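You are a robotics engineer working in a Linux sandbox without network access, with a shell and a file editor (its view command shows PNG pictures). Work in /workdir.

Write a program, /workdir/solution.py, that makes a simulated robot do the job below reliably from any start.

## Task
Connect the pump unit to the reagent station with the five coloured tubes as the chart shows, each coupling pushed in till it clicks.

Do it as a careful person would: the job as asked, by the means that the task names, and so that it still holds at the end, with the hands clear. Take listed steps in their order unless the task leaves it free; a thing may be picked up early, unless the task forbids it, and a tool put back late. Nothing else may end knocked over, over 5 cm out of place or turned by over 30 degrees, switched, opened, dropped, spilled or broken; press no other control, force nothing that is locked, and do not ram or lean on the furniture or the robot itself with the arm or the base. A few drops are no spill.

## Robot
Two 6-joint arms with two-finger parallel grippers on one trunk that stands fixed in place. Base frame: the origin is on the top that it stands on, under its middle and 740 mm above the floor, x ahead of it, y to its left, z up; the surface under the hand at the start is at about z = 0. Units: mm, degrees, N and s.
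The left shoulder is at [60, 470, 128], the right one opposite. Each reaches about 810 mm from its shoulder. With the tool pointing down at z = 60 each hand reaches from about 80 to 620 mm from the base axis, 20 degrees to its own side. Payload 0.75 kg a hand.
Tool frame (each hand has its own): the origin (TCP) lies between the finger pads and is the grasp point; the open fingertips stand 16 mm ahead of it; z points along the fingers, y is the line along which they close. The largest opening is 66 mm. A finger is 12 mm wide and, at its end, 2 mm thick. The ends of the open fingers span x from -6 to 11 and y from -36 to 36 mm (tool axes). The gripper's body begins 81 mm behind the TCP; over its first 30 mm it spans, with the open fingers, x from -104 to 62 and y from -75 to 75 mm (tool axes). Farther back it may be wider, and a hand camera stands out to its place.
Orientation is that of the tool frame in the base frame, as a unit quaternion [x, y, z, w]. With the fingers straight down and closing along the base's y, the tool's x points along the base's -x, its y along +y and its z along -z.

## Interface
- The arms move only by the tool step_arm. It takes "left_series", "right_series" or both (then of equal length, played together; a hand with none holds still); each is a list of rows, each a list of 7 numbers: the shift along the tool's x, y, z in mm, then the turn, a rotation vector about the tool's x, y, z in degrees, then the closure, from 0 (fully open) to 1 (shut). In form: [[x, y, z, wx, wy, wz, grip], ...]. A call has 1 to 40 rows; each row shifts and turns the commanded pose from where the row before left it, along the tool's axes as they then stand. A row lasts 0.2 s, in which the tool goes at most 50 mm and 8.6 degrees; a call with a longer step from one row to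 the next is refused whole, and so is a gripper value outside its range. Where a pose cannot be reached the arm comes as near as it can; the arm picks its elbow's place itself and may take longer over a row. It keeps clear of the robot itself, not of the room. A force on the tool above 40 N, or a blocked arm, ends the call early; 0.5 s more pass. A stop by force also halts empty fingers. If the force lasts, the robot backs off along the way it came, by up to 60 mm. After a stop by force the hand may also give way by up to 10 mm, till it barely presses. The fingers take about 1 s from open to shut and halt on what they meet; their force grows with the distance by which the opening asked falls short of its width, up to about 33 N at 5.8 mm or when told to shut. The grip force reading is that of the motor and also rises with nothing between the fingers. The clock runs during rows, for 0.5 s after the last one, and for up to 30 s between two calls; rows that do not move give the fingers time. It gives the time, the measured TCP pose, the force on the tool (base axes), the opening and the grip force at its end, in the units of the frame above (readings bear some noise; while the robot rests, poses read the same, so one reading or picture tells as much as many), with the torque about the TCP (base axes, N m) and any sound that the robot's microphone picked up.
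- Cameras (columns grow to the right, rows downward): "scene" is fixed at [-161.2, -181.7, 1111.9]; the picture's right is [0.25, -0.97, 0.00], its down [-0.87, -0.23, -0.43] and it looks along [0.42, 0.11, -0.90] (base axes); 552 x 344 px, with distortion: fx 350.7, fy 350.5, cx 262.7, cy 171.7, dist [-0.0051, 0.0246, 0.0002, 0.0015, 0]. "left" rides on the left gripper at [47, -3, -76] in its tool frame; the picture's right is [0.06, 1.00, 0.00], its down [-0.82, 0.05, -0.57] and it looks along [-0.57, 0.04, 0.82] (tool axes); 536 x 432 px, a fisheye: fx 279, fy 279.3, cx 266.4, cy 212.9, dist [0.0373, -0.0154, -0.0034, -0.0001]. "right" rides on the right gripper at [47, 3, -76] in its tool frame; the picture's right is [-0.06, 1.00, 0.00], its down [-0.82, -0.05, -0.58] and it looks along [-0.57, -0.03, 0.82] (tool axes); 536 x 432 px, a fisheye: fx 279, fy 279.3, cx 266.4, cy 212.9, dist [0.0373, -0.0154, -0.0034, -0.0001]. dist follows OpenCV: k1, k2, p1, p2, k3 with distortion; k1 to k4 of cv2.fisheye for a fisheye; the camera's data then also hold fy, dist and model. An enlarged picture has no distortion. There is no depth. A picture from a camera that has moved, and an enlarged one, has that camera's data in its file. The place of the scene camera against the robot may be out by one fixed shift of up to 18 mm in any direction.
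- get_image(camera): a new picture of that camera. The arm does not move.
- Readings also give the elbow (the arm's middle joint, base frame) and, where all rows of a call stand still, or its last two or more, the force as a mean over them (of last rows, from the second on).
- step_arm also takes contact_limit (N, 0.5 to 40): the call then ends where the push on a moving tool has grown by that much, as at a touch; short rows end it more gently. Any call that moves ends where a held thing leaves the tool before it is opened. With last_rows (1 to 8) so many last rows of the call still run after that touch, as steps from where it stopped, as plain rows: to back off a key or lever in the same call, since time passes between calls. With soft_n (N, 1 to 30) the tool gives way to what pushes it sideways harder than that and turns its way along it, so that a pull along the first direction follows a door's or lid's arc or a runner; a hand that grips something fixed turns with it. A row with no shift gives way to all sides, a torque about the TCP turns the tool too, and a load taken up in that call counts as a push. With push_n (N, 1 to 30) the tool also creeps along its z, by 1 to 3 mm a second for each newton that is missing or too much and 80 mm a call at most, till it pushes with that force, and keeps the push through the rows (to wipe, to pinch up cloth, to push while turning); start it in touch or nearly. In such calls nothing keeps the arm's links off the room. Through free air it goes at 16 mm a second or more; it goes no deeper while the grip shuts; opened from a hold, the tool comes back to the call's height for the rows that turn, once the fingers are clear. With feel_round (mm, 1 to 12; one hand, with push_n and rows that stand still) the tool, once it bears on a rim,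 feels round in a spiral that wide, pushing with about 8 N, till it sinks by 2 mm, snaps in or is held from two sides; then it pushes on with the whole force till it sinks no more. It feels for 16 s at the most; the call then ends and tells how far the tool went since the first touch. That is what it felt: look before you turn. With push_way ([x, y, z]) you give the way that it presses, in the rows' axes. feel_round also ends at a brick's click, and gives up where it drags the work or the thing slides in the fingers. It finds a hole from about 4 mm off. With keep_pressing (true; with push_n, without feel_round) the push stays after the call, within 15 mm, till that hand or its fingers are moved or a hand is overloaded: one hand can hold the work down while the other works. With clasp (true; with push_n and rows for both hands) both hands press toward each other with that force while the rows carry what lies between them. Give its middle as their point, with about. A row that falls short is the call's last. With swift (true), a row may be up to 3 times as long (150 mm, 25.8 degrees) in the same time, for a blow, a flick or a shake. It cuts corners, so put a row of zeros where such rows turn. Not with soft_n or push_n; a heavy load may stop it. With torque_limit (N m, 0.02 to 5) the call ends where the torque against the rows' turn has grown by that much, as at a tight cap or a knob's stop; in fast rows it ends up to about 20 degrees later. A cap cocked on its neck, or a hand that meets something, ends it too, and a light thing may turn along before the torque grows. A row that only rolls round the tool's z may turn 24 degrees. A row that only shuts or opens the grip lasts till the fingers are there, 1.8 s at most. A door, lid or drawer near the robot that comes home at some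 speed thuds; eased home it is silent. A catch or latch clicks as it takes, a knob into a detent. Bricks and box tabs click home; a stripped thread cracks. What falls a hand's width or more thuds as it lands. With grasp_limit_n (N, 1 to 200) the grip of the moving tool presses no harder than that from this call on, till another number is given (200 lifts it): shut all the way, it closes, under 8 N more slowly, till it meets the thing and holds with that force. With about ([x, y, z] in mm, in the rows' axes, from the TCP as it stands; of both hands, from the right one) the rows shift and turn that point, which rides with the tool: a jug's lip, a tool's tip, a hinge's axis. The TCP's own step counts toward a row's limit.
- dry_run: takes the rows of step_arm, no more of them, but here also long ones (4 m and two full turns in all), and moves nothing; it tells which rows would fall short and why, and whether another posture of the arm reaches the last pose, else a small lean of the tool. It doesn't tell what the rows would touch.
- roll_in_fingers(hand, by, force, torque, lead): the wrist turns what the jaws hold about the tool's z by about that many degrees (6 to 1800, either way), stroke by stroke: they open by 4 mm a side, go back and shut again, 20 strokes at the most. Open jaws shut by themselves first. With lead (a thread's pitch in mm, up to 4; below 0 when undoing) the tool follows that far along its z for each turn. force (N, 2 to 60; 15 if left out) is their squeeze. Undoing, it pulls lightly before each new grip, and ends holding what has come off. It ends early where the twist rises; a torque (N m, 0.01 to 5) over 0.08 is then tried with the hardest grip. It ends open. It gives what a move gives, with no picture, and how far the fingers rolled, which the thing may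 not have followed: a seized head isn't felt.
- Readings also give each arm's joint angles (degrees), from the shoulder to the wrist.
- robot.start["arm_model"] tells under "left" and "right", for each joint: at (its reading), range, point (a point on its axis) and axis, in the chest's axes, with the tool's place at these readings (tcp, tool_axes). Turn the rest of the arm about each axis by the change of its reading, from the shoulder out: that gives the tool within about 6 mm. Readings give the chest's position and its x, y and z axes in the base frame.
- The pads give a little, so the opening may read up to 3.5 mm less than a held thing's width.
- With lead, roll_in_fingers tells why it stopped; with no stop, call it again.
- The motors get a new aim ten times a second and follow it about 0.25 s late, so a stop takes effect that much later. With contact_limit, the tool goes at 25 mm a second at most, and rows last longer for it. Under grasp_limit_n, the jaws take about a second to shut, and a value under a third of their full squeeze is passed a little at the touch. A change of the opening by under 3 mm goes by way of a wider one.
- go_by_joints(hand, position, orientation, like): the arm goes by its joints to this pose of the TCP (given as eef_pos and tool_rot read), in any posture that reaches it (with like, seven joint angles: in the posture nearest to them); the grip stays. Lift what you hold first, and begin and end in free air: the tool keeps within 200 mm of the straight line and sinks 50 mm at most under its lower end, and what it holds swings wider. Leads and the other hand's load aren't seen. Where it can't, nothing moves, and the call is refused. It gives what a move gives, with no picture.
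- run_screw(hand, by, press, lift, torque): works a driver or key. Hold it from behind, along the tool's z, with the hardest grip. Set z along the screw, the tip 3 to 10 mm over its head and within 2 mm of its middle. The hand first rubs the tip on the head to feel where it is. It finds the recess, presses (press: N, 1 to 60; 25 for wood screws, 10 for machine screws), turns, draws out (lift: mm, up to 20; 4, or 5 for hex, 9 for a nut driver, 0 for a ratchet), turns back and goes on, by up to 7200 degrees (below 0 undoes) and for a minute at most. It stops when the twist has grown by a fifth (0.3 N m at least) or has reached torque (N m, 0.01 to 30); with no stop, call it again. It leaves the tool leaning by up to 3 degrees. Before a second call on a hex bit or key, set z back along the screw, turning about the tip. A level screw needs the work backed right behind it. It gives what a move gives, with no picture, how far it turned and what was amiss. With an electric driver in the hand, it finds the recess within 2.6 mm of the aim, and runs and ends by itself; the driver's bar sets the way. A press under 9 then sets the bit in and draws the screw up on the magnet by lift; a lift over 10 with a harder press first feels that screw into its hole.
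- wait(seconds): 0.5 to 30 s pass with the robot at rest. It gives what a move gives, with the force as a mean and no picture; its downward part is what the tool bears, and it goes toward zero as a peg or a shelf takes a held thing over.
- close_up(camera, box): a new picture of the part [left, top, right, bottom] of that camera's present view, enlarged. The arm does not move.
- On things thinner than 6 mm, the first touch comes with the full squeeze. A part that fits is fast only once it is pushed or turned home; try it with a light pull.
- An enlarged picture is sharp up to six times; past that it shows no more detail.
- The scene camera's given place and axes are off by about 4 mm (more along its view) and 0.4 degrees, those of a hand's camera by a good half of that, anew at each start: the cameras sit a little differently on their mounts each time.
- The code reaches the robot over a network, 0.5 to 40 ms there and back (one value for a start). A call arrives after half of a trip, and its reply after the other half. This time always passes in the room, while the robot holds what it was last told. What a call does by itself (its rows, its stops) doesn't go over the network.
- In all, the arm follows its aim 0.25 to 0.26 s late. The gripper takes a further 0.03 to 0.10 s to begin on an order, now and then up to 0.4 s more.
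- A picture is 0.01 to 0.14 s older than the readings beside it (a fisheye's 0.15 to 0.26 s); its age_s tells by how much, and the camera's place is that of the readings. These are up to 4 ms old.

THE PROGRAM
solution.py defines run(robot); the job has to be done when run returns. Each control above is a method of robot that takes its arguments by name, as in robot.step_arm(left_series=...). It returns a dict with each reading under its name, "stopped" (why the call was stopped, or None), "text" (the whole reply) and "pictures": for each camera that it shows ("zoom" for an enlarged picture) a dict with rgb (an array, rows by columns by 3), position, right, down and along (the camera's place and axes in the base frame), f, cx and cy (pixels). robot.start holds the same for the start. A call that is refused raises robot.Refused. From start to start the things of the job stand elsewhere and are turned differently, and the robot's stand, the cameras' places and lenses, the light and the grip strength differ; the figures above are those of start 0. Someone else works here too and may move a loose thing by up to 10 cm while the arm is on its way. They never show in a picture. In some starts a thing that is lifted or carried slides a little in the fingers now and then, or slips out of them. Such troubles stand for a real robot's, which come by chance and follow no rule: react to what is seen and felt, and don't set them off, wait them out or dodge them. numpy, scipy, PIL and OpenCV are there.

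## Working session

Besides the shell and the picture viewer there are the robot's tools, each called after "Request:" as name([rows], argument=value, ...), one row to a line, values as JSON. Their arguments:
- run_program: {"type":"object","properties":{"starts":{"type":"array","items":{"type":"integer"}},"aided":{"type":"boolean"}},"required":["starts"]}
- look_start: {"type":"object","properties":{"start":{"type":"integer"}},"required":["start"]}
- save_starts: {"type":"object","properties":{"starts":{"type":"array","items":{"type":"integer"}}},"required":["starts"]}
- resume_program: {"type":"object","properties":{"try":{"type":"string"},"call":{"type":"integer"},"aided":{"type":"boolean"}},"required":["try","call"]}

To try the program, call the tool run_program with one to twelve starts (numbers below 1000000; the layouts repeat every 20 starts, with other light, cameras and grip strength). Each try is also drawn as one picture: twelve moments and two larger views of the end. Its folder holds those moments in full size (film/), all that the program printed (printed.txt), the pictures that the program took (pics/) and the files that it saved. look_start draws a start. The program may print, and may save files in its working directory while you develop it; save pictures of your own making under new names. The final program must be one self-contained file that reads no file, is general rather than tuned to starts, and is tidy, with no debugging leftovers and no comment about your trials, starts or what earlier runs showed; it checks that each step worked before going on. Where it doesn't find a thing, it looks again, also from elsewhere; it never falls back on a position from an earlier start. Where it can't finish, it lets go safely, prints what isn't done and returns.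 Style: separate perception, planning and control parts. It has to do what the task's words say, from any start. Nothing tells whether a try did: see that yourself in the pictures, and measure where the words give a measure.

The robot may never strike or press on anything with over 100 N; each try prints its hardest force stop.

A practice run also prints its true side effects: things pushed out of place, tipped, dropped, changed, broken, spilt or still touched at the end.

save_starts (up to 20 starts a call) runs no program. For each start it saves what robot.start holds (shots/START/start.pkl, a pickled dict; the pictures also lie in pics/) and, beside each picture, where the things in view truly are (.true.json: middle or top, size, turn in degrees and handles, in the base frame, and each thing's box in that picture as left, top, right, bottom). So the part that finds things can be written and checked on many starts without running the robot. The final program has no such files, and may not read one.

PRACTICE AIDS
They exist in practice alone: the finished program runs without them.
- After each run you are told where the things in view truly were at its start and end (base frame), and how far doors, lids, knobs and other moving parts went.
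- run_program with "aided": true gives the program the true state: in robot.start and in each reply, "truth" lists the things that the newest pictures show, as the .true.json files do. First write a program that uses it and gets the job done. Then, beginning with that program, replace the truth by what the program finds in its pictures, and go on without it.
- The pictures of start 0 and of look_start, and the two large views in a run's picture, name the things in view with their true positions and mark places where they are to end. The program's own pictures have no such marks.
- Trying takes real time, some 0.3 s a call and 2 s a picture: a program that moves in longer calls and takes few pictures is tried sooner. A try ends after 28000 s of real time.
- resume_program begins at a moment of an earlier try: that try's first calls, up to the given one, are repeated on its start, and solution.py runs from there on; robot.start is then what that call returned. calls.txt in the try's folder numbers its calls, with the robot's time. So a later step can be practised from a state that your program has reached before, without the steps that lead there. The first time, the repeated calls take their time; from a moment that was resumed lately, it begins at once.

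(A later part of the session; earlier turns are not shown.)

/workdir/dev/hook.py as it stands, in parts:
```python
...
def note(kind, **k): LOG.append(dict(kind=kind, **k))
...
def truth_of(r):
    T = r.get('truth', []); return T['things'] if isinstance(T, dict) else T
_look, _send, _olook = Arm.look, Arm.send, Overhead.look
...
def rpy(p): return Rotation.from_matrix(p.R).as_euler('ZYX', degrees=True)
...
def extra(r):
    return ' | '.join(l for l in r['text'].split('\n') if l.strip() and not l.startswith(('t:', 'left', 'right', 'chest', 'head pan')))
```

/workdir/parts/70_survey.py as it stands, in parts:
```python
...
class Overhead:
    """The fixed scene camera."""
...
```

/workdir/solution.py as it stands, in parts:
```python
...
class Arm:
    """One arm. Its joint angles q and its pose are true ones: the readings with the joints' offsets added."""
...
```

```bash
cd /workdir; cat parts/60_arm.py parts/70_survey.py parts/80_handling.py parts/90_job.py
```

```text
# ---------------------------------------------------------------- control: one arm

FULL_OPENING = 66.0
DEAD_BAND = np.array([0.22, 0.5, 0.42, 0.1, 0.03, 0.25])
USUAL_SAG = np.array([0.0, -0.65, -0.45, -0.1, 0.05, 0.0])
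STIFFNESS = np.array([2400.0, 4000.0, 4500.0, 1100.0, 1800.0, 600.0])
ROW_TIME = 0.2
STILL = np.zeros(6)


class Arm:
    """One arm. Its joint angles q and its pose are true ones: the readings with the joints' offsets added."""

    def __init__(self, robot, name, room):
        self.robot, self.name, self.room = robot, name, room
        self.side = 1 if name == "left" else -1
        self.chain = Chain(robot.start["arm_model"][name], np.array(robot.start["chest position"]))
        self.offsets = np.zeros(6)
        self.sag = USUAL_SAG
        self.closure = 0.0
        self.take(robot.start)
        self.command = self.read
        self.lens = View(robot.start["pictures"][name])
        self.camera = self.given_camera = self.read.inv() @ self.lens.pose

    def take(self, reply):
        self.read = Pose(Rotation.from_quat(reply[self.name + "_tool_rot"]).as_matrix(), reply[self.name + "_eef_pos"])
        angles = np.array(reply[self.name + "_joint angles"])[Chain.JOINTS]
        rounded = self.chain.forward(angles).p
        self.angles = angles + np.degrees(np.linalg.pinv(self.chain.slopes(angles, rounded).T) @ (self.read.p - rounded))
        self.opening = reply[self.name + "_width"]
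        self.force = np.array(reply[self.name + "_wrist_force"])

    @property
    def q(self):
        return self.angles + self.offsets

    @property
    def pose(self):
        return self.chain.forward(self.q)

    def synchronise(self):
        """Make the commanded pose a known one."""
        self.command = self.read
        quaternion = Rotation.from_matrix(self.read.R).as_quat()
        self.take(self.robot.go_by_joints(hand=self.name, position=self.read.p.tolist(), orientation=quaternion.tolist()))

    def send(self, rows):
        series = [[*map(float, row), self.closure] for row in rows]
        reply = self.robot.step_arm(**{self.name + "_series": series})
        self.take(reply)
        for row in rows:
            self.command = self.command.nudged(row)
        if reply["stopped"]:
            self.command = self.read
            raise Blocked(reply["stopped"])
        return reply

    def follow(self, path, speed=200.0, opening=None):
        """Take the joints along a path, each commanded ahead by what its friction and load hold it back."""
        if opening is not None:
            self.closure = 1 - opening / FULL_OPENING
        path = np.array(path) - self.offsets
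        poses = [self.chain.forward(q) for q in path]
        steps = np.array([a.step_to(b) for a, b in zip(poses, poses[1:])])
        shifts, turns = np.linalg.norm(steps.reshape(-1, 2, 3), axis=2).T
        clock = np.r_[0, np.cumsum(np.maximum(shifts / (ROW_TIME * speed), turns / 7) + 1e-6)]
        ticks = np.linspace(0, clock[-1], int(np.ceil(clock[-1])) + 1)
        stops = np.column_stack([np.interp(ticks, clock, joint) for joint in path.T])
        commands, lead = [self.command], self.lead()
        for before, stop in zip(stops, stops[1:]):
            resting = np.clip(lead, -0.7 * DEAD_BAND, 0.7 * DEAD_BAND)
            lead = np.where(np.abs(stop - before) > 0.08, np.sign(stop - before) * DEAD_BAND, resting)
            commands.append(self.chain.forward(stop + lead + self.sag))
        rows = [row for a, b in zip(commands, commands[1:]) for row in split(a, b)] + [STILL]
        for k in range(0, len(rows), 40):
            self.send(rows[k:k + 40])
        self.sag = np.clip(self.sag + 0.5 * (path[-1] - self.angles), USUAL_SAG - 0.7, USUAL_SAG + 0.7)

    def lead(self):
        commanded = self.chain.inverse(self.command, self.angles)
        return np.zeros(6) if commanded is None else commanded - self.angles - self.sag

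    def press(self, q, point, force):
        """Command the joints as far beyond q as makes the soft arm exert this force (N) at a point of the tool."""
        beyond = self.chain.slopes(q, point) @ force / STIFFNESS
        return self.send(split(self.command, self.chain.forward(q - self.offsets + self.sag + beyond)) + [STILL])

    def move(self, *poses, **options):
        """Take the tool through the poses along straight lines."""
        path = [self.q]
        for pose in poses:
            line = straight(self.chain, path[-1], pose)
            if line is None:
                raise Blocked(f"the {self.name} arm does not reach {pose.p.round()}")
            path += line[1:]
        self.follow(path, **options)

    def travel(self, pose, heights=(85, 330), load=np.zeros((0, 3)), anchor=None, **options):
        """Take the tool to a pose by a way that is clear of the room."""
        goal = postures(self.chain, pose)
        if goal is None:
            raise Blocked(f"the {self.name} arm does not reach {pose.p.round()}")
        hand = np.vstack([hand_points(self.opening), load])
        self.follow(route(self.room, self.chain, self.q, goal, hand, heights, anchor), **options)

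    def settle(self, pose, within=0.8, tries=3):
        """Work the tool closer to the pose than one move gets it."""
        for _ in range(tries):
            if np.linalg.norm(self.pose.p - pose.p) < within:
                break
            self.move(pose, speed=50.0)

    def grip(self, opening):
        self.closure = 1 - opening / FULL_OPENING
        return self.send([STILL] * 3)

    def look(self, at=None, margin=0):
        """A picture from the hand's camera; if points are given, enlarged to them with a margin in pixels."""
        if at is None:
            view = View(self.robot.get_image(camera=self.name)["pictures"][self.name])
        else:
            box = self.lens.box_round(self.lens.project(np.reshape(at, (-1, 3)), self.pose @ self.camera), margin)
            view = View(self.robot.close_up(camera=self.name, box=box)["pictures"]["zoom"])
        view.angles, view.tool, view.opening = self.angles, self.pose, self.opening
        view.in_lens = (self.read @ self.given_camera).inv() @ view.pose
        view.pose = self.pose @ self.camera @ view.in_lens
        return view


def split(start, end):
    """Rows from one commanded pose to another, as many as the limits of a row call for."""
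    step = start.step_to(end)
    count = int(max(1, np.ceil(np.linalg.norm(step[:3]) / 49), np.ceil(np.linalg.norm(step[3:]) / 8.5)))
    stops = [start.nudged(step * k / count) for k in range(count + 1)]
    return [a.step_to(b) for a, b in zip(stops, stops[1:])]
# ---------------------------------------------------------------- skills: getting to know the place

PARK = (300.0, 470.0, 320.0)
LOOKOUTS = [((230, 150, 190), 0, 48), ((225, 50, 120), 20, 35), ((200, 150, 130), 70, 25), ((180, 290, 90), 90, 35)]
MORE_LOOKOUTS = [((230, 80, 170), 0, 48), ((225, 230, 130), 15, 48), ((220, 120, 130), -20, 40)]
UNIT_OF = {"left": "pump", "right": "station"}


def own_side(arm, position, heading, pitch):
    return hand_pose(np.multiply(position, (1, arm.side, 1)), arm.side * heading, pitch)


def park(arm):
    arm.travel(own_side(arm, PARK, 0, 0), speed=240.0, opening=FULL_OPENING)


def face_view(arm, unit_pose):
    """An enlarged picture of a unit's row of ports and of the labels under it."""
    arm.travel(unit_pose @ hand_pose((-80, 0, 100), 0, 36), opening=FULL_OPENING)
    return arm.look(unit_pose([(0, y, z) for y in (-140, 140) for z in (-58, 20)]), 8)


class Overhead:
    """The fixed scene camera."""

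    def __init__(self, robot):
        self.robot = robot
        self.lens = View(robot.start["pictures"]["scene"])
        self.given = self.pose = self.lens.pose

    def look(self, low, high):
        """An enlarged picture of a rectangle of the table."""
        corners = self.lens.project([(x, y, 0) for x in (low[0], high[0]) for y in (low[1], high[1])], self.pose)
        view = View(self.robot.close_up(camera="scene", box=self.lens.box_round(corners, 0))["pictures"]["zoom"])
        view.in_lens = self.given.inv() @ view.pose
        view.pose = self.pose @ view.in_lens
        return view

    def tiles(self):
        return [self.look((x, y), (x + 310, y + 380)) for x in (-40, 210) for y in (-510, -190, 130)]


def look_round(arm, lookouts, calibration):
    """Take pictures from the lookouts; the fingers in them show how the camera sits on the hand."""
    views = []
    for lookout in lookouts:
        arm.travel(own_side(arm, *lookout))
        views.append(arm.look())
    park(arm)
    shifts = [shift for shift in map(fingertip_shift, views) if shift is not None]
    if shifts:
        arm.camera = arm.camera.shifted(-np.median(shifts, axis=0))
    for view in views:
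        view.pose = view.tool @ arm.camera @ view.in_lens
        calibration.add_view(view, arm)


def survey(arms, overhead, room):
    """Look at the table from above and with both hands, and work out where everything truly stands."""
    calibration = Calibration(arms, overhead.given)
    for arm in arms:
        arm.synchronise()
        park(arm)
    for view in overhead.tiles():
        calibration.add_view(view)
    for lookouts in (LOOKOUTS, MORE_LOOKOUTS):
        for arm in arms:
            look_round(arm, lookouts, calibration)
        if calibration.solve():
            break
    else:
        raise Blocked("the two units' ports were not found")
    room.place_units(calibration.units)
    calibration.faces = {}
    for arm in arms:
        name = UNIT_OF[arm.name]
        calibration.faces[name] = face_view(arm, calibration.units[name])
        calibration.add_view(calibration.faces[name], arm)
        park(arm)
    calibration.solve()
    room.place_units(calibration.units)
    overhead.pose = overhead.given.nudged(calibration.scene_shift)
    return calibration
# ---------------------------------------------------------------- skills: handling a coupling

HELD_WIDTHS = (12.0, 17.0)
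CARRY_HEIGHTS = (70, 125)
SEATED = 14.0
FIRST_GAP, LAST_GAP = 30.0, 5.0
PUSHES = (8.0, 16.0, 24.0, 31.0, 37.0)
TEST_PULL = 10.0
NOSE_POINT = np.array([NOSE_TIP, 0.0, 0.0])
COUPLING_POINTS = box_points(COUPLING_LOW, COUPLING_HIGH)


class Lost(Exception):
    """A coupling is not where it was expected, or not in the hand as it should be."""


def spot_coupling(arm, colour, guess):
    """Where the hand's camera sees a loose coupling: at the guessed pose, or else anywhere in its view."""
    spread = (12, 12, 6, 6, 6, 20)
    seen = refit_coupling(arm.look(guess.p, 110), colour, [guess], spread)
    if seen is not None:
        return seen
    near = [pose for pose in loose_in_view(arm, colour) if np.linalg.norm(pose.p - guess.p) < 160]
    if not near:
        raise Lost(f"no {colour} coupling is to be seen there")
    return min(near, key=lambda pose: np.linalg.norm(pose.p - guess.p))


def in_plain_view(room, view):
    return lambda places: on_open_table(places) & ~room.hides(places, view.pose.p)


def loose_in_view(arm, colour):
    view = arm.look()
    fits = find_couplings(view, Paint(view.rgb), colour, finger_hulls(view), in_plain_view(arm.room, view), (20, 20, 5, 4, 4, 30))
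    return [fit.pose for fit in fits if fit.pose.p[2] < 25]


def differs(a, b, shift, degrees):
    return np.linalg.norm(a.p - b.p) > shift or abs(wrap(a.heading - b.heading)) > degrees


def pick_up(arm, colour, coupling, port, others):
    """Grasp and lift a coupling. Gives the grasp, whether it is fit for plugging in, and where the coupling lay."""
    for _ in range(4):
        grasp, direct, _ = choose_grasp(arm, coupling, port, others)
        if grasp is None:
            raise Blocked(f"no way to grasp the {colour} coupling")
        arm.travel(grasp.at(coupling, HOVER), opening=grasp.opening)
        planned, coupling = coupling, spot_coupling(arm, colour, coupling)
        if not differs(planned, coupling, 15, 12) and approach(arm, grasp, coupling, 0.0) is not None:
            break
    else:
        raise Lost(f"the {colour} coupling does not keep its place")
    arm.move(grasp.at(coupling, 18), speed=90.0)
    planned, coupling = coupling, spot_coupling(arm, colour, coupling)
    if differs(planned, coupling, 8, 10):
        raise Lost(f"the {colour} coupling has moved")
    arm.settle(grasp.at(coupling, 18), 2.0)
    arm.move(grasp.at(coupling), speed=50.0)
    arm.settle(grasp.at(coupling), 1.3, 2)
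    arm.grip(0)
    if arm.opening < HELD_WIDTHS[0]:
        raise Lost(f"the fingers missed the {colour} coupling")
    arm.move(grasp.at(coupling, HOVER), speed=100.0)
    if arm.opening < HELD_WIDTHS[0]:
        raise Lost(f"the {colour} coupling slipped out")
    return grasp, direct and arm.opening < HELD_WIDTHS[1], coupling


def put_down(arm, grasp, spot, anchor):
    arm.travel(grasp.at(spot, HOVER), CARRY_HEIGHTS, grasp.grip.inv()(COUPLING_POINTS), anchor, speed=130.0)
    arm.move(grasp.at(spot, 3), speed=70.0)
    arm.grip(30)
    arm.move(grasp.at(spot, HOVER), speed=120.0)


def tool_for(port, held, gap):
    """The tool's pose that puts a held coupling's nose on a port's axis, this far before the face."""
    axis = held.R[:, 0]
    across = unit(np.array([0, 1, 0]) - axis * axis[1])
    squared = Pose(np.column_stack([axis, across, np.cross(axis, across)]), held.p)
    return port @ Pose(None, (-NOSE_TIP - gap, 0, 0)) @ squared.inv()


def see_held(view, colour, held):
    """The pose of the held coupling in the tool's frame, allowing for its having slid or tipped in the fingers."""
    slips = itertools.product((0, -6, 6), [0], (0, -4, 4), [0], (0, -20, 20), [0])
    guesses = [view.tool @ held.nudged(np.array(slip, float)) for slip in slips]
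    seen = refit_coupling(view, colour, guesses, (5, 1.5, 4, 3, 10, 2))
    if seen is None:
        raise Lost(f"the {colour} coupling is not to be seen in the fingers")
    return view.tool.inv() @ seen


def see_port(view, port, held, spread, reaches):
    hidden = finger_hulls(view) + [hull_of(view, (view.tool @ held)(part)) for part in (BODY, NOSE)]
    return refit_port(view, port, hidden, spread, reaches)


def line_up(arm, colour, port, held):
    """Bring the nose close before the hole by sight. Gives the port's pose as seen, and the coupling's in the tool."""
    arm.settle(tool_for(port, held, FIRST_GAP), 3.0)
    view = arm.look([port.p, (arm.pose @ held).p], 70)
    held = see_held(view, colour, held)
    port = see_port(view, port, held, (2.5, 6, 6), (9, 6, 3, 1.5, 0.8))
    if port is None:
        raise Lost("the port is not to be seen")
    home = straight(arm.chain, arm.q, tool_for(port, held, -SEATED))
    if home is None or arm.room.clearance(arm.chain, home[-1], hand_points(arm.opening)) < 0:
        raise Lost(f"the {colour} coupling has tipped too far in the fingers")
    arm.move(tool_for(port, held, 12), speed=60.0)
    view = arm.look([port.p, (arm.pose @ held).p], 70)
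    held = see_held(view, colour, held)
    port = see_port(view, port, held, (0.5, 3, 3), (4, 2, 1.2, 0.8)) or port
    for gap in np.linspace(LAST_GAP + 2, LAST_GAP - 2, 5):
        arm.move(tool_for(port, held, gap), speed=30.0)
        if np.linalg.norm(nose_in(port, arm, held)[1:]) < 0.7:
            break
    return port, held


def nose_in(port, arm, held):
    """Where the nose's tip is in the port's frame; its x is the depth to which it has entered."""
    return (port.inv() @ arm.pose @ held)(NOSE_POINT)


def clicked(reply):
    return any(line.startswith("heard") and ("snap" in line or "click" in line) for line in reply["text"].splitlines())


def push_home(arm, port, held):
    """Push the lined-up coupling in with a growing force till it clicks, and try it with a light pull."""
    arm.move(tool_for(port, held, -5), speed=25.0)
    heard = False
    for force in PUSHES:
        depth = nose_in(port, arm, held)[0]
        if force > PUSHES[0] and depth < 3:
            return False
        q = arm.chain.inverse(arm.pose.shifted(port.R[:, 0] * min(5.0, SEATED - depth)), arm.q)
        heard = clicked(arm.press(q, port.p, port.R[:, 0] * force))
        if heard:
            break
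    home, depth = arm.q, nose_in(port, arm, held)[0]
    arm.press(home, port.p, -port.R[:, 0] * TEST_PULL)
    fast = nose_in(port, arm, held)[0] > depth - 2
    arm.press(home, port.p, np.zeros(3))
    return fast and (heard or depth > SEATED - 1.5)


def plug_in(arm, colour, grasp, port, anchor):
    """Carry the held coupling to its port, push it in till it clicks, and let go."""
    held = grasp.unrolled().grip.inv()
    before = tool_for(port, held, FIRST_GAP)
    arm.travel(before.shifted(UP * 20), CARRY_HEIGHTS, held(COUPLING_POINTS), anchor, speed=150.0)
    for _ in range(5):
        if arm.opening < HELD_WIDTHS[0]:
            raise Lost(f"the {colour} coupling slipped out")
        seen, held = line_up(arm, colour, port, held)
        if push_home(arm, seen, held):
            arm.grip(32)
            arm.move(arm.pose.shifted(UP * 45 - port.R[:, 0] * 30), speed=100.0)
            return
        arm.move(tool_for(seen, held, 10), tool_for(port, held, FIRST_GAP), speed=60.0)
    raise Lost(f"the {colour} coupling does not click in")
# ---------------------------------------------------------------- the job

ATTEMPTS = 6


class End:
    """One end of a tube: its port, the arm that works it, and where its coupling was last seen."""

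    def __init__(self, colour, arm, port, pose):
        self.colour, self.arm, self.port, self.pose = colour, arm, port, pose
        self.other = None
        self.plugged = False
        self.failures = 0

    def __str__(self):
        return f"the {self.colour} tube's end for the {UNIT_OF[self.arm.name]}"

    @property
    def anchor(self):
        return self.other.port.p if self.other.plugged else None


class Job:
    def __init__(self, robot):
        self.room = Room()
        self.arms = [Arm(robot, name, self.room) for name in UNIT_OF]
        self.overhead = Overhead(robot)
        self.ends = []

    def prepare(self):
        calibration = survey(self.arms, self.overhead, self.room)
        self.units = calibration.units
        chart = {"green": (0, 1), "yellow": (1, 3), "blue": (2, 0), "black": (3, 4), "red": (4, 2)}
        for colour, indices in chart.items():
            pair = [End(colour, arm, self.units[UNIT_OF[arm.name]] @ Pose(None, port_place(index)),
                        calibration.couplings.get((colour, arm.side > 0))) for arm, index in zip(self.arms, indices)]
            pair[0].other, pair[1].other = pair[1], pair[0]
            self.ends += pair

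    def open_ends(self):
        return [end for end in self.ends if not end.plugged]

    def look_from_above(self):
        """Find the loose couplings anew with the scene camera; both arms are parked."""
        views = [(view, Paint(view.rgb)) for view in self.overhead.tiles()]
        for colour in COLOURS:
            ends = [end for end in self.open_ends() if end.colour == colour]
            if ends:
                fits = [fit for view, paint in views for fit in find_couplings(view, paint, colour, (), in_plain_view(self.room, view))]
                assign(ends, [fit.pose for fit in distinct(fits)])

    def next_end(self):
        """Couplings close to the units go first, since plugged-in tubes would be in the way of grasping them."""
        def urgency(end):
            if end.pose is None:
                return 1000.0 * (1 + end.failures)
            cost = choose_grasp(end.arm, end.pose, end.port, self.others(end))[2]
            return min(box.distance(end.pose.p) for box in self.room.boxes) + 500 * np.isinf(cost) + 40 * end.failures

        return min((end for end in self.open_ends() if end.failures < ATTEMPTS), key=urgency, default=None)

    def others(self, end):
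        return [other.pose for other in self.open_ends() if other is not end and other.pose is not None]

    def connect(self, end):
        """Plug one end in; if it lies so that it cannot be grasped for that, first move it to a better place."""
        arm, others = end.arm, self.others(end)
        if end.pose is None:
            raise Lost("it was not found")
        for _ in range(3):
            grasp, direct, end.pose = pick_up(arm, end.colour, end.pose, end.port, others)
            if direct:
                plug_in(arm, end.colour, grasp, end.port, end.anchor)
                end.plugged = True
                self.room.add_plug(end.port)
                return
            end.pose = choose_spot(arm, grasp.unrolled(), end.pose, end.port, others, end.anchor)
            put_down(arm, grasp.unrolled(), end.pose, end.anchor)
        raise Lost("no good hold on it was found")

    def withdraw(self, arm):
        """Let go of whatever the hand holds and take it up from the table."""
        arm.grip(32)
        arm.move(arm.pose.nudged(np.array([0, 0, -30.0, 0, 0, 0])).shifted(UP * 25), speed=100.0)

    def step(self):
        end = self.next_end()
        if end is None:
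            return False
        try:
            self.connect(end)
        except (Lost, Blocked) as trouble:
            print(f"{end}: {trouble}")
            end.failures += 1
            self.withdraw(end.arm)
        park(end.arm)
        self.look_from_above()
        return True


def assign(ends, poses):
    """Give the open ends of one tube the poses found for its couplings, the surest of which come first."""
    if len(ends) == 1 or len(poses) > 1:
        for end, pose in zip(ends, sorted(poses[:len(ends)], key=lambda pose: -pose.p[1])):
            end.pose = pose
    elif poses:
        ends[int(poses[0].p[1] < 0)].pose = poses[0]
```

```bash
cd /workdir; cat dev/build.sh dev/hook.py dev/main.py dev/state.sh dev/P.py dev/sim.py dev/t6.py dev/last.py; ls runs
```

```text
#!/bin/bash
# usage: build.sh [extra files]  -> solution.py
cd /workdir
python3 - "$@" <<'PY'
import glob,sys
fs=sorted(glob.glob('parts/*.py'))+sys.argv[1:]
open('solution.py','w').write('\n\n\n'.join(open(f).read().strip('\n') for f in fs)+'\n')
PY
python3 -m py_compile solution.py
# ---- development hooks
import pickle, os, time, json, io, base64, zlib
np.set_printoptions(precision=1, suppress=True, linewidth=200)
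LOG = []
class Counted:
    def __init__(self, robot, calls=0): self.robot, self.calls, self.start, self.Refused = robot, calls, robot.start, robot.Refused
    def __getattr__(self, name):
        def call(**k):
            self.calls += 1; r = getattr(self.robot, name)(**k); self.last = r; return r
        return call
class _P(pickle.Pickler):
    light = False
    def persistent_id(self, o):
        if isinstance(o, Counted): return 'ROBOT'
        if isinstance(o, type) and o.__module__ == Pose.__module__: return o.__name__
        if self.light and isinstance(o, np.ndarray) and o.dtype == np.uint8 and o.ndim == 3: return 'NONE'
class _U(pickle.Unpickler):
    robot = None
    def persistent_load(self, i): return self.robot if i == 'ROBOT' else None if i == 'NONE' else globals()[i]
def note(kind, **k): LOG.append(dict(kind=kind, **k))
def dump():
    with open('log.pkl', 'wb') as f: _P(f).dump(LOG)
def undump(f): return _U(open(f, 'rb')).load()
def checkpoint(robot, state, name='', quiet=False):
    with open(f'ck_{robot.calls}.pkl', 'wb') as f:
        p = _P(f); p.light = True; p.dump(state)
    if not quiet: print('checkpoint', robot.calls, name)
def restore(robot):
    u = _U(io.BytesIO(zlib.decompress(base64.b64decode(STATE)))); u.robot = robot; robot.calls = STATE_CALL
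    return u.load()
def truth_of(r):
    T = r.get('truth', []); return T['things'] if isinstance(T, dict) else T
_look, _send, _olook = Arm.look, Arm.send, Overhead.look
def look(self, *a, **k):
    v = _look(self, *a, **k); note('view', arm=self.name, view=v, call=self.robot.calls, truth=truth_of(self.robot.last)); return v
def olook(self, *a, **k):
    v = _olook(self, *a, **k); note('view', arm=None, view=v, call=self.robot.calls, truth=truth_of(self.robot.last)); return v
def send(self, rows):
    try: return _send(self, rows)
    finally:
        r = self.robot.last
        note('send', arm=self.name, rows=len(rows), command=self.command, pose=self.pose, read=self.read, angles=self.angles, t=r['t'],
         text=extra(r), stopped=r['stopped'], force=self.force, opening=self.opening, closure=self.closure, call=self.robot.calls, sag=self.sag)
_rc, _rp, _cg, _ph, _cs = refit_coupling, refit_port, choose_grasp, push_home, choose_spot
def refit_coupling(*a):
    p = _rc(*a); note('fit' if p else 'nofit', pose=p, args=a[1:]); return p
def refit_port(*a):
    p = _rp(*a); note('ring' if p else 'noring', pose=p, args=a[1:]); return p
def push_home(arm, port, held):
    note('push', port=port, held=held); ok = _ph(arm, port, held); note('pushed', ok=ok); return ok
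_pu = pick_up
def pick_up(arm, colour, coupling, port, others):
    note('pick', arm=arm.name, colour=colour, pose=coupling, call=arm.robot.calls)
    g, d, c = _pu(arm, colour, coupling, port, others); note('picked', grasp=(g.pitch, g.roll, g.flipped, g.opening), direct=d, pose=c, width=arm.opening); return g, d, c
Arm.look, Arm.send, Overhead.look
def look(self, *a, **k):
    v = _look(self, *a, **k); note('view', arm=self.name, view=v, call=self.robot.calls, truth=truth_of(self.robot.last)); return v
def olook(self, *a, **k):
    v = _olook(self, *a, **k); note('view', arm=None, view=v, call=self.robot.calls, truth=truth_of(self.robot.last)); return v
def send(self, rows, **k):
    r = _send(self, rows, **k)
    note('send', arm=self.name, rows=len(rows), options=k, command=self.command, pose=self.pose, read=self.read, angles=self.angles, t=r['t'],
         text=r['text'], stopped=r['stopped'], force=self.force, opening=self.opening, closure=self.closure, call=self.robot.calls,
         reply={a: b for a, b in r.items() if a not in ('pictures', 'text')})
    return r
Arm.look, Arm.send, Overhead.look = look, send, olook
def rpy(p): return Rotation.from_matrix(p.R).as_euler('ZYX', degrees=True)
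def show(p): return f'{p.p} {rpy(p)}'
def extra(r):
    return ' | '.join(l for l in r['text'].split('\n') if l.strip() and not l.startswith(('t:', 'left', 'right', 'chest', 'head pan')))
def run(robot):
    robot = Counted(robot)
    try:
        if 'STATE' in globals(): job = restore(robot)
        else:
            job = Job(robot); job.prepare(); note('job', units=job.units, offsets=[a.offsets for a in job.arms], camera=[a.camera for a in job.arms], ends=[(e.colour, e.arm.name, e.port, e.pose) for e in job.ends])
        for k in range(globals().get('STEPS', 99)):
            checkpoint(robot, job, quiet=True)
            if not job.step(): break
        print('open:', [str(e) for e in job.open_ends()])
    finally:
        dump()
#!/bin/bash
# usage: state.sh run_folder call -> dev/state.py
python3 - "$1" "$2" <<'PY'
import sys,base64,zlib
b=open(f'{sys.argv[1]}/ck_{sys.argv[2]}.pkl','rb').read()
open('/workdir/dev/state.py','w').write(f'STATE_CALL = {sys.argv[2]}\nSTATE = {base64.b64encode(zlib.compress(b))!r}\n')
PY
import glob,pickle,sys,json,time
for _f in sorted(glob.glob('/workdir/parts/*.py')): exec(compile(open(_f).read(),_f,'exec'))
np.set_printoptions(precision=2,suppress=True,linewidth=200)
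sys.path.insert(0,'/workdir/dev')
from mont import mont
def loadview(f):
    c=json.load(open(f.replace('.png','.json'))); c['rgb']=cv2.imread(f)[:,:,::-1].copy(); return View(c)
def bgr(v): return v.rgb[:,:,::-1].copy()
def draw(im,v,pose,col=(0,255,255),k=1):
    for part in (BODY,RELIEF,NOSE):
        cv2.polylines(im,[(((hull_of(v,pose(part))+.5)*k-.5)*16).astype(np.int32)],True,col,1,cv2.LINE_AA,4)
def rpy(p): return Rotation.from_matrix(p.R).as_euler('ZYX',degrees=True)
exec(compile(open('/workdir/dev/hook.py').read(),'hook','exec'))
np.set_printoptions(precision=2,suppress=True,linewidth=200)
# kinematic stand-in for the robot, for checking routes offline
exec(open('/workdir/dev/P.py').read())
class Fake:
    def __init__(s,start): s.start=start
def fake_arm(n,h,room):
    start=pickle.load(open(f'/workdir/shots/{n}/start.pkl','rb'))
    a=Arm(Fake(start),h,room)
    a.log=[]
    def send(rows):
        for r in rows: a.command=a.command.nudged(r)
        a.log.append(len(rows))
        return {'stopped':None}
    f=a.follow
    def follow(path,**o):
        r=f(path,**o); a.angles=path[-1]-a.offsets; a.read=a.chain.forward(a.angles); a.path=path; return r
    a.send=send; a.follow=follow
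    return a
exec(open('/workdir/dev/sim.py').read())
chart = {"green": (0, 1), "yellow": (1, 3), "blue": (2, 0), "black": (3, 4), "red": (4, 2)}
for n in (0,1,2,3,4,6,7,8,9,10,11):
    C=[e for e in undump(f'runs/012_start{n}/log.pkl') if e['kind']=='cal'][0]
    room=Room(); room.place_units(C['units']); arms=[fake_arm(n,h,room) for h in UNIT_OF]
    out=[]
    for (col,left),c in C['couplings'].items():
        arm=arms[0 if left else 1]; port=C['units'][UNIT_OF[arm.name]]@Pose(None,port_place(chart[col][0 if left else 1]))
        others=[p for p in C['couplings'].values() if p is not c]
        t=time.time(); g,d,cost=choose_grasp(arm,c,port,others)
        msg=''
        try:
            arm.opening=66; park(arm)
            if g:
                arm.travel(g.at(c,HOVER)); arm.opening=15
                if d:
                    held=g.unrolled().grip.inv(); arm.travel(tool_for(port,held,FIRST_GAP).shifted(UP*20),CARRY_HEIGHTS,held(COUPLING_POINTS))
                    arm.move(tool_for(port,held,-14)); k=room.clearance(arm.chain,arm.q,hand_points(32))
                    if k<5: msg+=' plugclr %.0f'%k
                    arm.move(arm.pose.shifted(UP*45-port.R[:,0]*30))
                else:
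                    s=choose_spot(arm,g.unrolled(),c,port,others,None); msg+=f' -> {s.p[:2].round()} {s.heading:.0f}'; put_down(arm,g.unrolled(),s,None)
        except Blocked as e: msg+=' BLOCKED '+str(e); arm.angles=postures(arm.chain,own_side(arm,PARK,0,0))
        if msg or cost>0.01: print(n,col,c.p[:2].round(),round(c.heading),g and (g.pitch,g.roll,g.flipped,g.opening),d,'%.0f'%cost,msg,'%.1fs'%(time.time()-t))
room=Room()
for lk in LOOKOUTS+MORE_LOOKOUTS:
    q=postures(arms[0].chain,own_side(arms[0],*lk)); print(lk,None if q is None else round(room.clearance(arms[0].chain,q,hand_points(66))))
# usage: last.py run n [cols] [w]: montage of the last n views, upright, with fits
exec(open('/workdir/dev/P.py').read())
L=undump(sys.argv[1]+'/log.pkl')
ims=[]
for e in L:
    if e['kind']=='view':
        v=e['view']; ims.append([bgr(v),e])
    if e['kind']=='fit' and ims: draw(ims[-1][0],v,e['pose'])
    if e['kind']=='ring' and ims:
        a=np.linspace(0,6.283,40)
        for r in (11,3.7): cv2.polylines(ims[-1][0],[(v.project(e['pose'](np.c_[0*a,r*np.cos(a),r*np.sin(a)]))*16).astype(np.int32)],True,(255,0,255),1,cv2.LINE_AA,4)
sel=sys.argv[2]
if '-' in sel[1:]:
    a,b=map(int,sel.split('-')); ims=[i for i in ims if a<=i[1]['call']<=b]
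elif ',' in sel: ims=[i for i in ims if str(i[1]['call']) in sel.split(',')]
else: ims=ims[-int(sel):]
out=[]
for im,e in ims:
    if e['arm']: im=im[::-1,::-1].copy()
    cv2.putText(im,str(e['call']),(5,25),0,0.8,(255,0,255),2); out.append(im)
mont(out,'v/a.png',int(sys.argv[3]) if len(sys.argv)>3 else 2,int(sys.argv[4]) if len(sys.argv)>4 else 536)
002_start1
003_start8
004_start8
005_start8
006_start10
006_start13
006_start19
006_start8
007_start8
008_start8
009_start8
010_start8
011_start8
012_start0
012_start1
012_start10
012_start11
012_start2
012_start3
012_start4
012_start5
012_start6
012_start7
012_start8
012_start9
013_start8
014_start8
```

```bash
cd /workdir; python3 - <<'E'
s=open('dev/hook.py').read()
a=s.index("Arm.look, Arm.send, Overhead.look\ndef look")
b=s.index("Arm.look, Arm.send, Overhead.look = look, send, olook")
open('dev/hook.py','w').write(s[:a]+s[b:])
E
tail -12 dev/hook.py; dev/build.sh dev/hook.py dev/main.py; time python3 dev/t6.py
```

```text
        p = _P(f); p.light = True; p.dump(state)
    if not quiet: print('checkpoint', robot.calls, name)
def restore(robot):
    u = _U(io.BytesIO(zlib.decompress(base64.b64decode(STATE)))); u.robot = robot; robot.calls = STATE_CALL
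    return u.load()
def truth_of(r):
    T = r.get('truth', []); return T['things'] if isinstance(T, dict) else T
_look, _send, _olook = Arm.look, Arm.send, Overhead.look = look, send, olook
def rpy(p): return Rotation.from_matrix(p.R).as_euler('ZYX', degrees=True)
def show(p): return f'{p.p} {rpy(p)}'
def extra(r):
    return ' | '.join(l for l in r['text'].split('\n') if l.strip() and not l.startswith(('t:', 'left', 'right', 'chest', 'head pan')))Traceback (most recent call last):
  File "/workdir/dev/t6.py", line 1, in <module>
    exec(open('/workdir/dev/sim.py').read())
    ~~~~^^^^^^^^^^^^^^^^^^^^^^^^^^^^^^^^^^^^
  File "<string>", line 2, in <module>
  File "<string>", line 13, in <module>
  File "hook", line 33, in <module>
NameError: name 'look' is not defined

real	0m0.454s
user	0m0.581s
sys	0m0.040s
```

```bash
cd /workdir; python3 - <<'E'
s=open('dev/hook.py').read()
a=s.index("_look, _send, _olook = ")
b=s.index("def rpy(p)")
mid='''_look, _send, _olook = Arm.look, Arm.send, Overhead.look
def look(self, *a, **k):
    v = _look(self, *a, **k); note('view', arm=self.name, view=v, call=self.robot.calls, truth=truth_of(self.robot.last)); return v
def olook(self, *a, **k):
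    v = _olook(self, *a, **k); note('view', arm=None, view=v, call=self.robot.calls, truth=truth_of(self.robot.last)); return v
def send(self, rows, **k):
    try: return _send(self, rows, **k)
    finally:
        r = getattr(self.robot, 'last', None)
        if r and 't' in r: note('send', arm=self.name, rows=len(rows), command=self.command, pose=self.pose, read=self.read, angles=self.angles, t=r['t'],
         text=extra(r), stopped=r.get('stopped'), force=self.force, opening=self.opening, closure=self.closure, call=self.robot.calls, sag=self.sag)
Arm.look, Arm.send, Overhead.look = look, send, olook
_rc, _rp, _ph, _pu = refit_coupling, refit_port, push_home, pick_up
def refit_coupling(*a):
    p = _rc(*a); note('fit' if p else 'nofit', pose=p, args=a[1:]); return p
def refit_port(*a):
    p = _rp(*a); note('ring' if p else 'noring', pose=p, args=a[1:]); return p
def push_home(arm, port, held):
    note('push', port=port, held=held); ok = _ph(arm, port, held); note('pushed', ok=ok); return ok
def pick_up(arm, colour, coupling, *a):
    note('pick', arm=arm.name, colour=colour, pose=coupling, call=arm.robot.calls)
    g, d, c = _pu(arm, colour, coupling, *a); note('picked', grasp=(g.pitch, g.roll, g.flipped, g.opening), direct=d, pose=c, width=arm.opening); return g, d, c
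'''
open('dev/hook.py','w').write(s[:a]+mid+s[b:]+'\n')
E
dev/build.sh dev/hook.py dev/main.py; time python3 dev/t6.py
```

```text
0 yellow [  98. -224.] -89 (38, -10, False, 34) True 2  0.6s
0 blue [ 269. -322.] -76 (0, 0, False, 34) False 29  -> [ 229. -322.] -76 0.4s
0 red [ 267. -213.] -89 (0, 10, False, 24) False 32  -> [ 207. -213.] -69 0.2s
0 green [ 296. -123.] -78 None False inf  0.1s
0 blue [171. 239.] 113 (38, 0, True, 34) False 27  -> [211. 239.] 68 1.5s
0 green [172. 440.] 101 (46, 10, False, 24) True 11  0.1s
0 yellow [ 87. 353.] 92 (38, 10, False, 34) True 2  0.1s
0 black [268. 357.] 81 (38, -30, True, 24) False 37  -> [228. 357.] 61 0.5s
0 red [295. 362.] 87 (-15, -10, False, 24) False 63  -> [215. 362.] 67 0.4s
0 black [ 151. -205.] -98 (38, -10, False, 34) True 2  0.1s
1 yellow [ 175. -170.] -92 (38, -10, False, 34) True 2  0.1s
1 red [ 366. -221.] -99 (38, 10, False, 34) True 2  0.1s
1 blue [409. 362.] 82 (30, -20, False, 24) True 7  0.1s
1 red [460. 346.] 81 (-15, 0, False, 34) False 30  -> [380. 406.] 81 0.2s
2 green [ 122. -250.] -86 (38, -10, False, 34) True 2  0.6s
2 yellow [  77. -234.] -87 (30, -10, False, 34) True 3  0.9s
2 red [ 236. -390.] -93 (30, 10, False, 34) True 8  0.6s
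2 green [ 81. 324.] 95 (30, 10, False, 34) True 3  0.1s
2 yellow [ 40. 341.] 96 (30, 20, False, 24) True 14  0.5s
2 black [159. 240.] 92 (38, 10, False, 34) True 2  0.4s
2 red [264. 185.] 88 (15, -30, True, 24) False 38  -> [204. 185.] 68 0.2s
3 red [ 390. -343.] -96 (30, 10, False, 34) True 3  0.1s
3 blue [364. 377.] 95 (30, 0, False, 34) True 1  0.1s
3 red [446. 222.] 90 (0, -38, True, 24) False 48  -> [346. 222.] 90 0.2s
3 blue [ 438. -186.] -73 (30, 20, False, 34) True 10  0.1s
4 green [  80. -245.] -92 (38, -20, False, 24) True 6  0.6s
4 yellow [ 146. -256.] -87 (38, -10, False, 24) True 3  0.6s
4 blue [ 189. -223.] -92 (30, 0, False, 34) True 1  0.6s
4 red [308. 208.] 91 (30, -30, True, 24) False 37  -> [268. 188.] 71 0.2s
4 green [125. 324.] 87 (38, 10, False, 34) True 2  0.1s
4 yellow [ 33. 304.] 101 (38, 20, False, 24) True 6  0.5s
4 red [ 326. -366.] -88 (15, 20, False, 24) False 32  -> [ 266. -446.] -88 0.2s
6 green [ 149. -181.] -107 (38, -20, False, 24) True 6  0.1s
6 yellow [ 121. -307.] -88 (38, -10, False, 34) True 2  0.1s
6 black [ 201. -260.] -99 (38, -10, False, 34) True 2  0.4s
6 yellow [ 93. 269.] 94 (30, 10, False, 34) True 3  0.1s
6 blue [ 333. -192.] -88 (0, 20, False, 24) False 34  -> [ 273. -172.] -68 0.2s
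6 blue [305. 383.] 95 (30, 0, False, 34) True 1  1.0s
6 black [165. 312.] 94 (38, 10, False, 34) True 2  0.1s
6 red [335. 310.] 83 (-15, -20, False, 24) False 35  -> [255. 290.] 83 0.1s
7 green [ 161. -269.] -89 (38, -10, False, 34) True 2  0.6s
7 yellow [  51. -265.] -95 (38, -20, False, 24) True 6  0.6s
7 green [162. 309.] 90 (30, 0, False, 34) True 1  plugclr 5 0.1s
7 yellow [101. 311.] 86 (38, 10, False, 34) True 2  0.1s
7 black [ 316. -349.] -83 (0, 10, False, 34) False 31  -> [ 256. -349.] -83 0.1s
7 red [ 346. -271.] -79 (30, 30, True, 24) False 48  -> [ 266. -351.] -79 0.2s
7 red [325. 301.] 82 (0, 0, False, 34) False 29  -> [265. 301.] 82 0.1s
7 black [346. 223.] 89 (0, -38, False, 24) False 47  BLOCKED the left arm does not reach [303. 227.  65.] 0.1s
8 yellow [  55. -206.] -100 (38, -20, False, 24) True 6  0.7s
8 green [177. 226.] 89 (30, 0, False, 24) True 2  0.1s
8 blue [244. 240.] 90 (38, 0, False, 24) True 1  0.1s
8 black [210. 239.] 89 (30, 0, False, 24) True 5  0.2s
8 red [ 318. -384.] -91 (0, 0, False, 34) False 29  -> [ 258. -424.] -91 0.2s
8 red [332. 192.] 87 (0, -38, False, 24) False 40  BLOCKED no free place to put the coupling down 4.1s
9 green [ 224. -425.] -89 (38, 0, False, 34) True 0  0.6s
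9 yellow [  27. -298.] -96 (38, -20, False, 24) True 6  1.0s
9 blue [ 187. -217.] -116 (38, 0, True, 34) False 27  -> [ 207. -217.] -71 1.2s
9 black [ 141. -223.] -87 (38, -10, False, 34) True 2  1.3s
9 red [ 261. -219.] -76 (15, 10, False, 34) False 30  -> [ 221. -159.] -56 0.5s
9 green [226. 149.] 88 (38, -10, True, 34) False 29  -> [206. 149.] 68 0.5s
9 yellow [110. 270.] 84 (38, 10, False, 34) True 2  0.1s
9 black [  9. 336.] 103 (38, 20, False, 24) True 6  BLOCKED the left arm does not reach [ 33. 334.  74.] 0.4s
9 blue [293. 343.] 84 (30, -10, False, 34) True 3  plugclr 5 1.4s
9 red [154. 346.] 101 (38, 10, False, 34) True 2  0.1s
10 green [ 232. -195.] -102 (38, -10, False, 34) True 2  0.1s
10 black [ 361. -239.] -90 (15, 10, False, 34) False 30  -> [ 301. -259.] -90 0.1s
10 red [ 340. -321.] -92 (38, 10, False, 34) True 2  0.1s
10 yellow [177. 200.] 100 (38, 10, False, 34) True 2  0.1s
10 black [360. 337.] 91 (0, 0, False, 34) False 29  -> [300. 297.] 91 0.5s
10 red [374. 252.] 81 (15, -30, True, 24) False 38  -> [314. 252.] 81 0.1s
11 yellow [  66. -233.] -97 (38, -20, False, 24) True 6  0.2s
11 green [151. 182.] 98 (38, 10, False, 34) True 2  0.1s
11 yellow [132. 336.] 84 (38, 10, False, 34) True 2  0.1s
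11 blue [ 324. -367.] -82 (15, 0, False, 34) False 27  -> [ 284. -367.] -62 0.2s
11 red [ 326. -285.] -87 (15, 20, False, 24) False 32  -> [ 266. -285.] -87 0.1s
11 red [291. 288.] 93 (0, -20, False, 34) False 33  -> [251. 288.] 73 0.5s
((230, 150, 190), 0, 48) 48
((225, 50, 120), 20, 35) 32
((200, 150, 130), 70, 25) 25
((180, 290, 90), 90, 35) 35
((230, 80, 170), 0, 48) 28
((225, 230, 130), 15, 48) 45
((220, 120, 130), -20, 40) 48
real	0m36.222s
user	0m36.228s
sys	0m0.096s
```

Request:
run_program(starts=[1])

```text
start 1: the program ran to its end; ended at 472 s after 425 calls; force stops 0; side effects: none; picture: runs/015_start1/film.png
truly, at the start (base frame, mm): blue tube middle [365.0, 83.0, 3.0]; blue coupling middle [410.0, 367.0, 8.0], turned 66.0 degrees; blue coupling middle [309.0, -200.0, 8.0], turned 84.0 degrees; green tube middle [277.0, -31.0, 3.0]; green coupling middle [273.0, 257.0, 8.0], turned -61.0 degrees; green coupling middle [282.0, -319.0, 8.0], turned -69.0 degrees; red tube middle [417.0, 67.0, 3.0]; red coupling middle [460.0, 351.0, 8.0], turned -54.0 degrees; red coupling middle [373.0, -218.0, 8.0], turned -55.0 degrees; yellow tube middle [186.0, 119.0, 3.0]; yellow coupling middle [190.0, 407.0, 8.0], turned -65.0 degrees; yellow coupling middle [182.0, -169.0, 8.0], turned -108.0 degrees; black tube middle [343.0, -16.0, 4.0]; black coupling middle [371.0, 270.0, 8.0], turned 43.0 degrees; black coupling middle [331.0, -304.0, 8.0], turned 1.0 degrees
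truly, at the end (base frame, mm): blue tube middle [308.0, 58.0, 25.0]; blue coupling middle [448.0, 160.0, 60.0], turned 28.0 degrees; blue coupling middle [448.0, -52.0, 60.0], turned 112.0 degrees; green tube middle [331.0, 82.0, 34.0]; green coupling middle [447.0, 268.0, 60.0], turned 167.0 degrees; green coupling middle [447.0, -106.0, 60.0], turned 139.0 degrees; red tube middle [307.0, -59.0, 26.0]; red coupling middle [448.0, 52.0, 60.0], turned 32.0 degrees; red coupling middle [448.0, -160.0, 60.0], turned 100.0 degrees; yellow tube middle [348.0, -1.0, 43.0]; yellow coupling middle [448.0, 214.0, 60.0], turned -57.0 degrees; yellow coupling middle [447.0, -214.0, 60.0], turned 154.0 degrees; black tube middle [334.0, -81.0, 26.0]; black coupling middle [448.0, 106.0, 60.0], turned 41.0 degrees; black coupling middle [447.0, -268.0, 60.0], turned 71.0 degrees
the black tube's end for the station: the black coupling has tipped too far in the fingers
open: []
```

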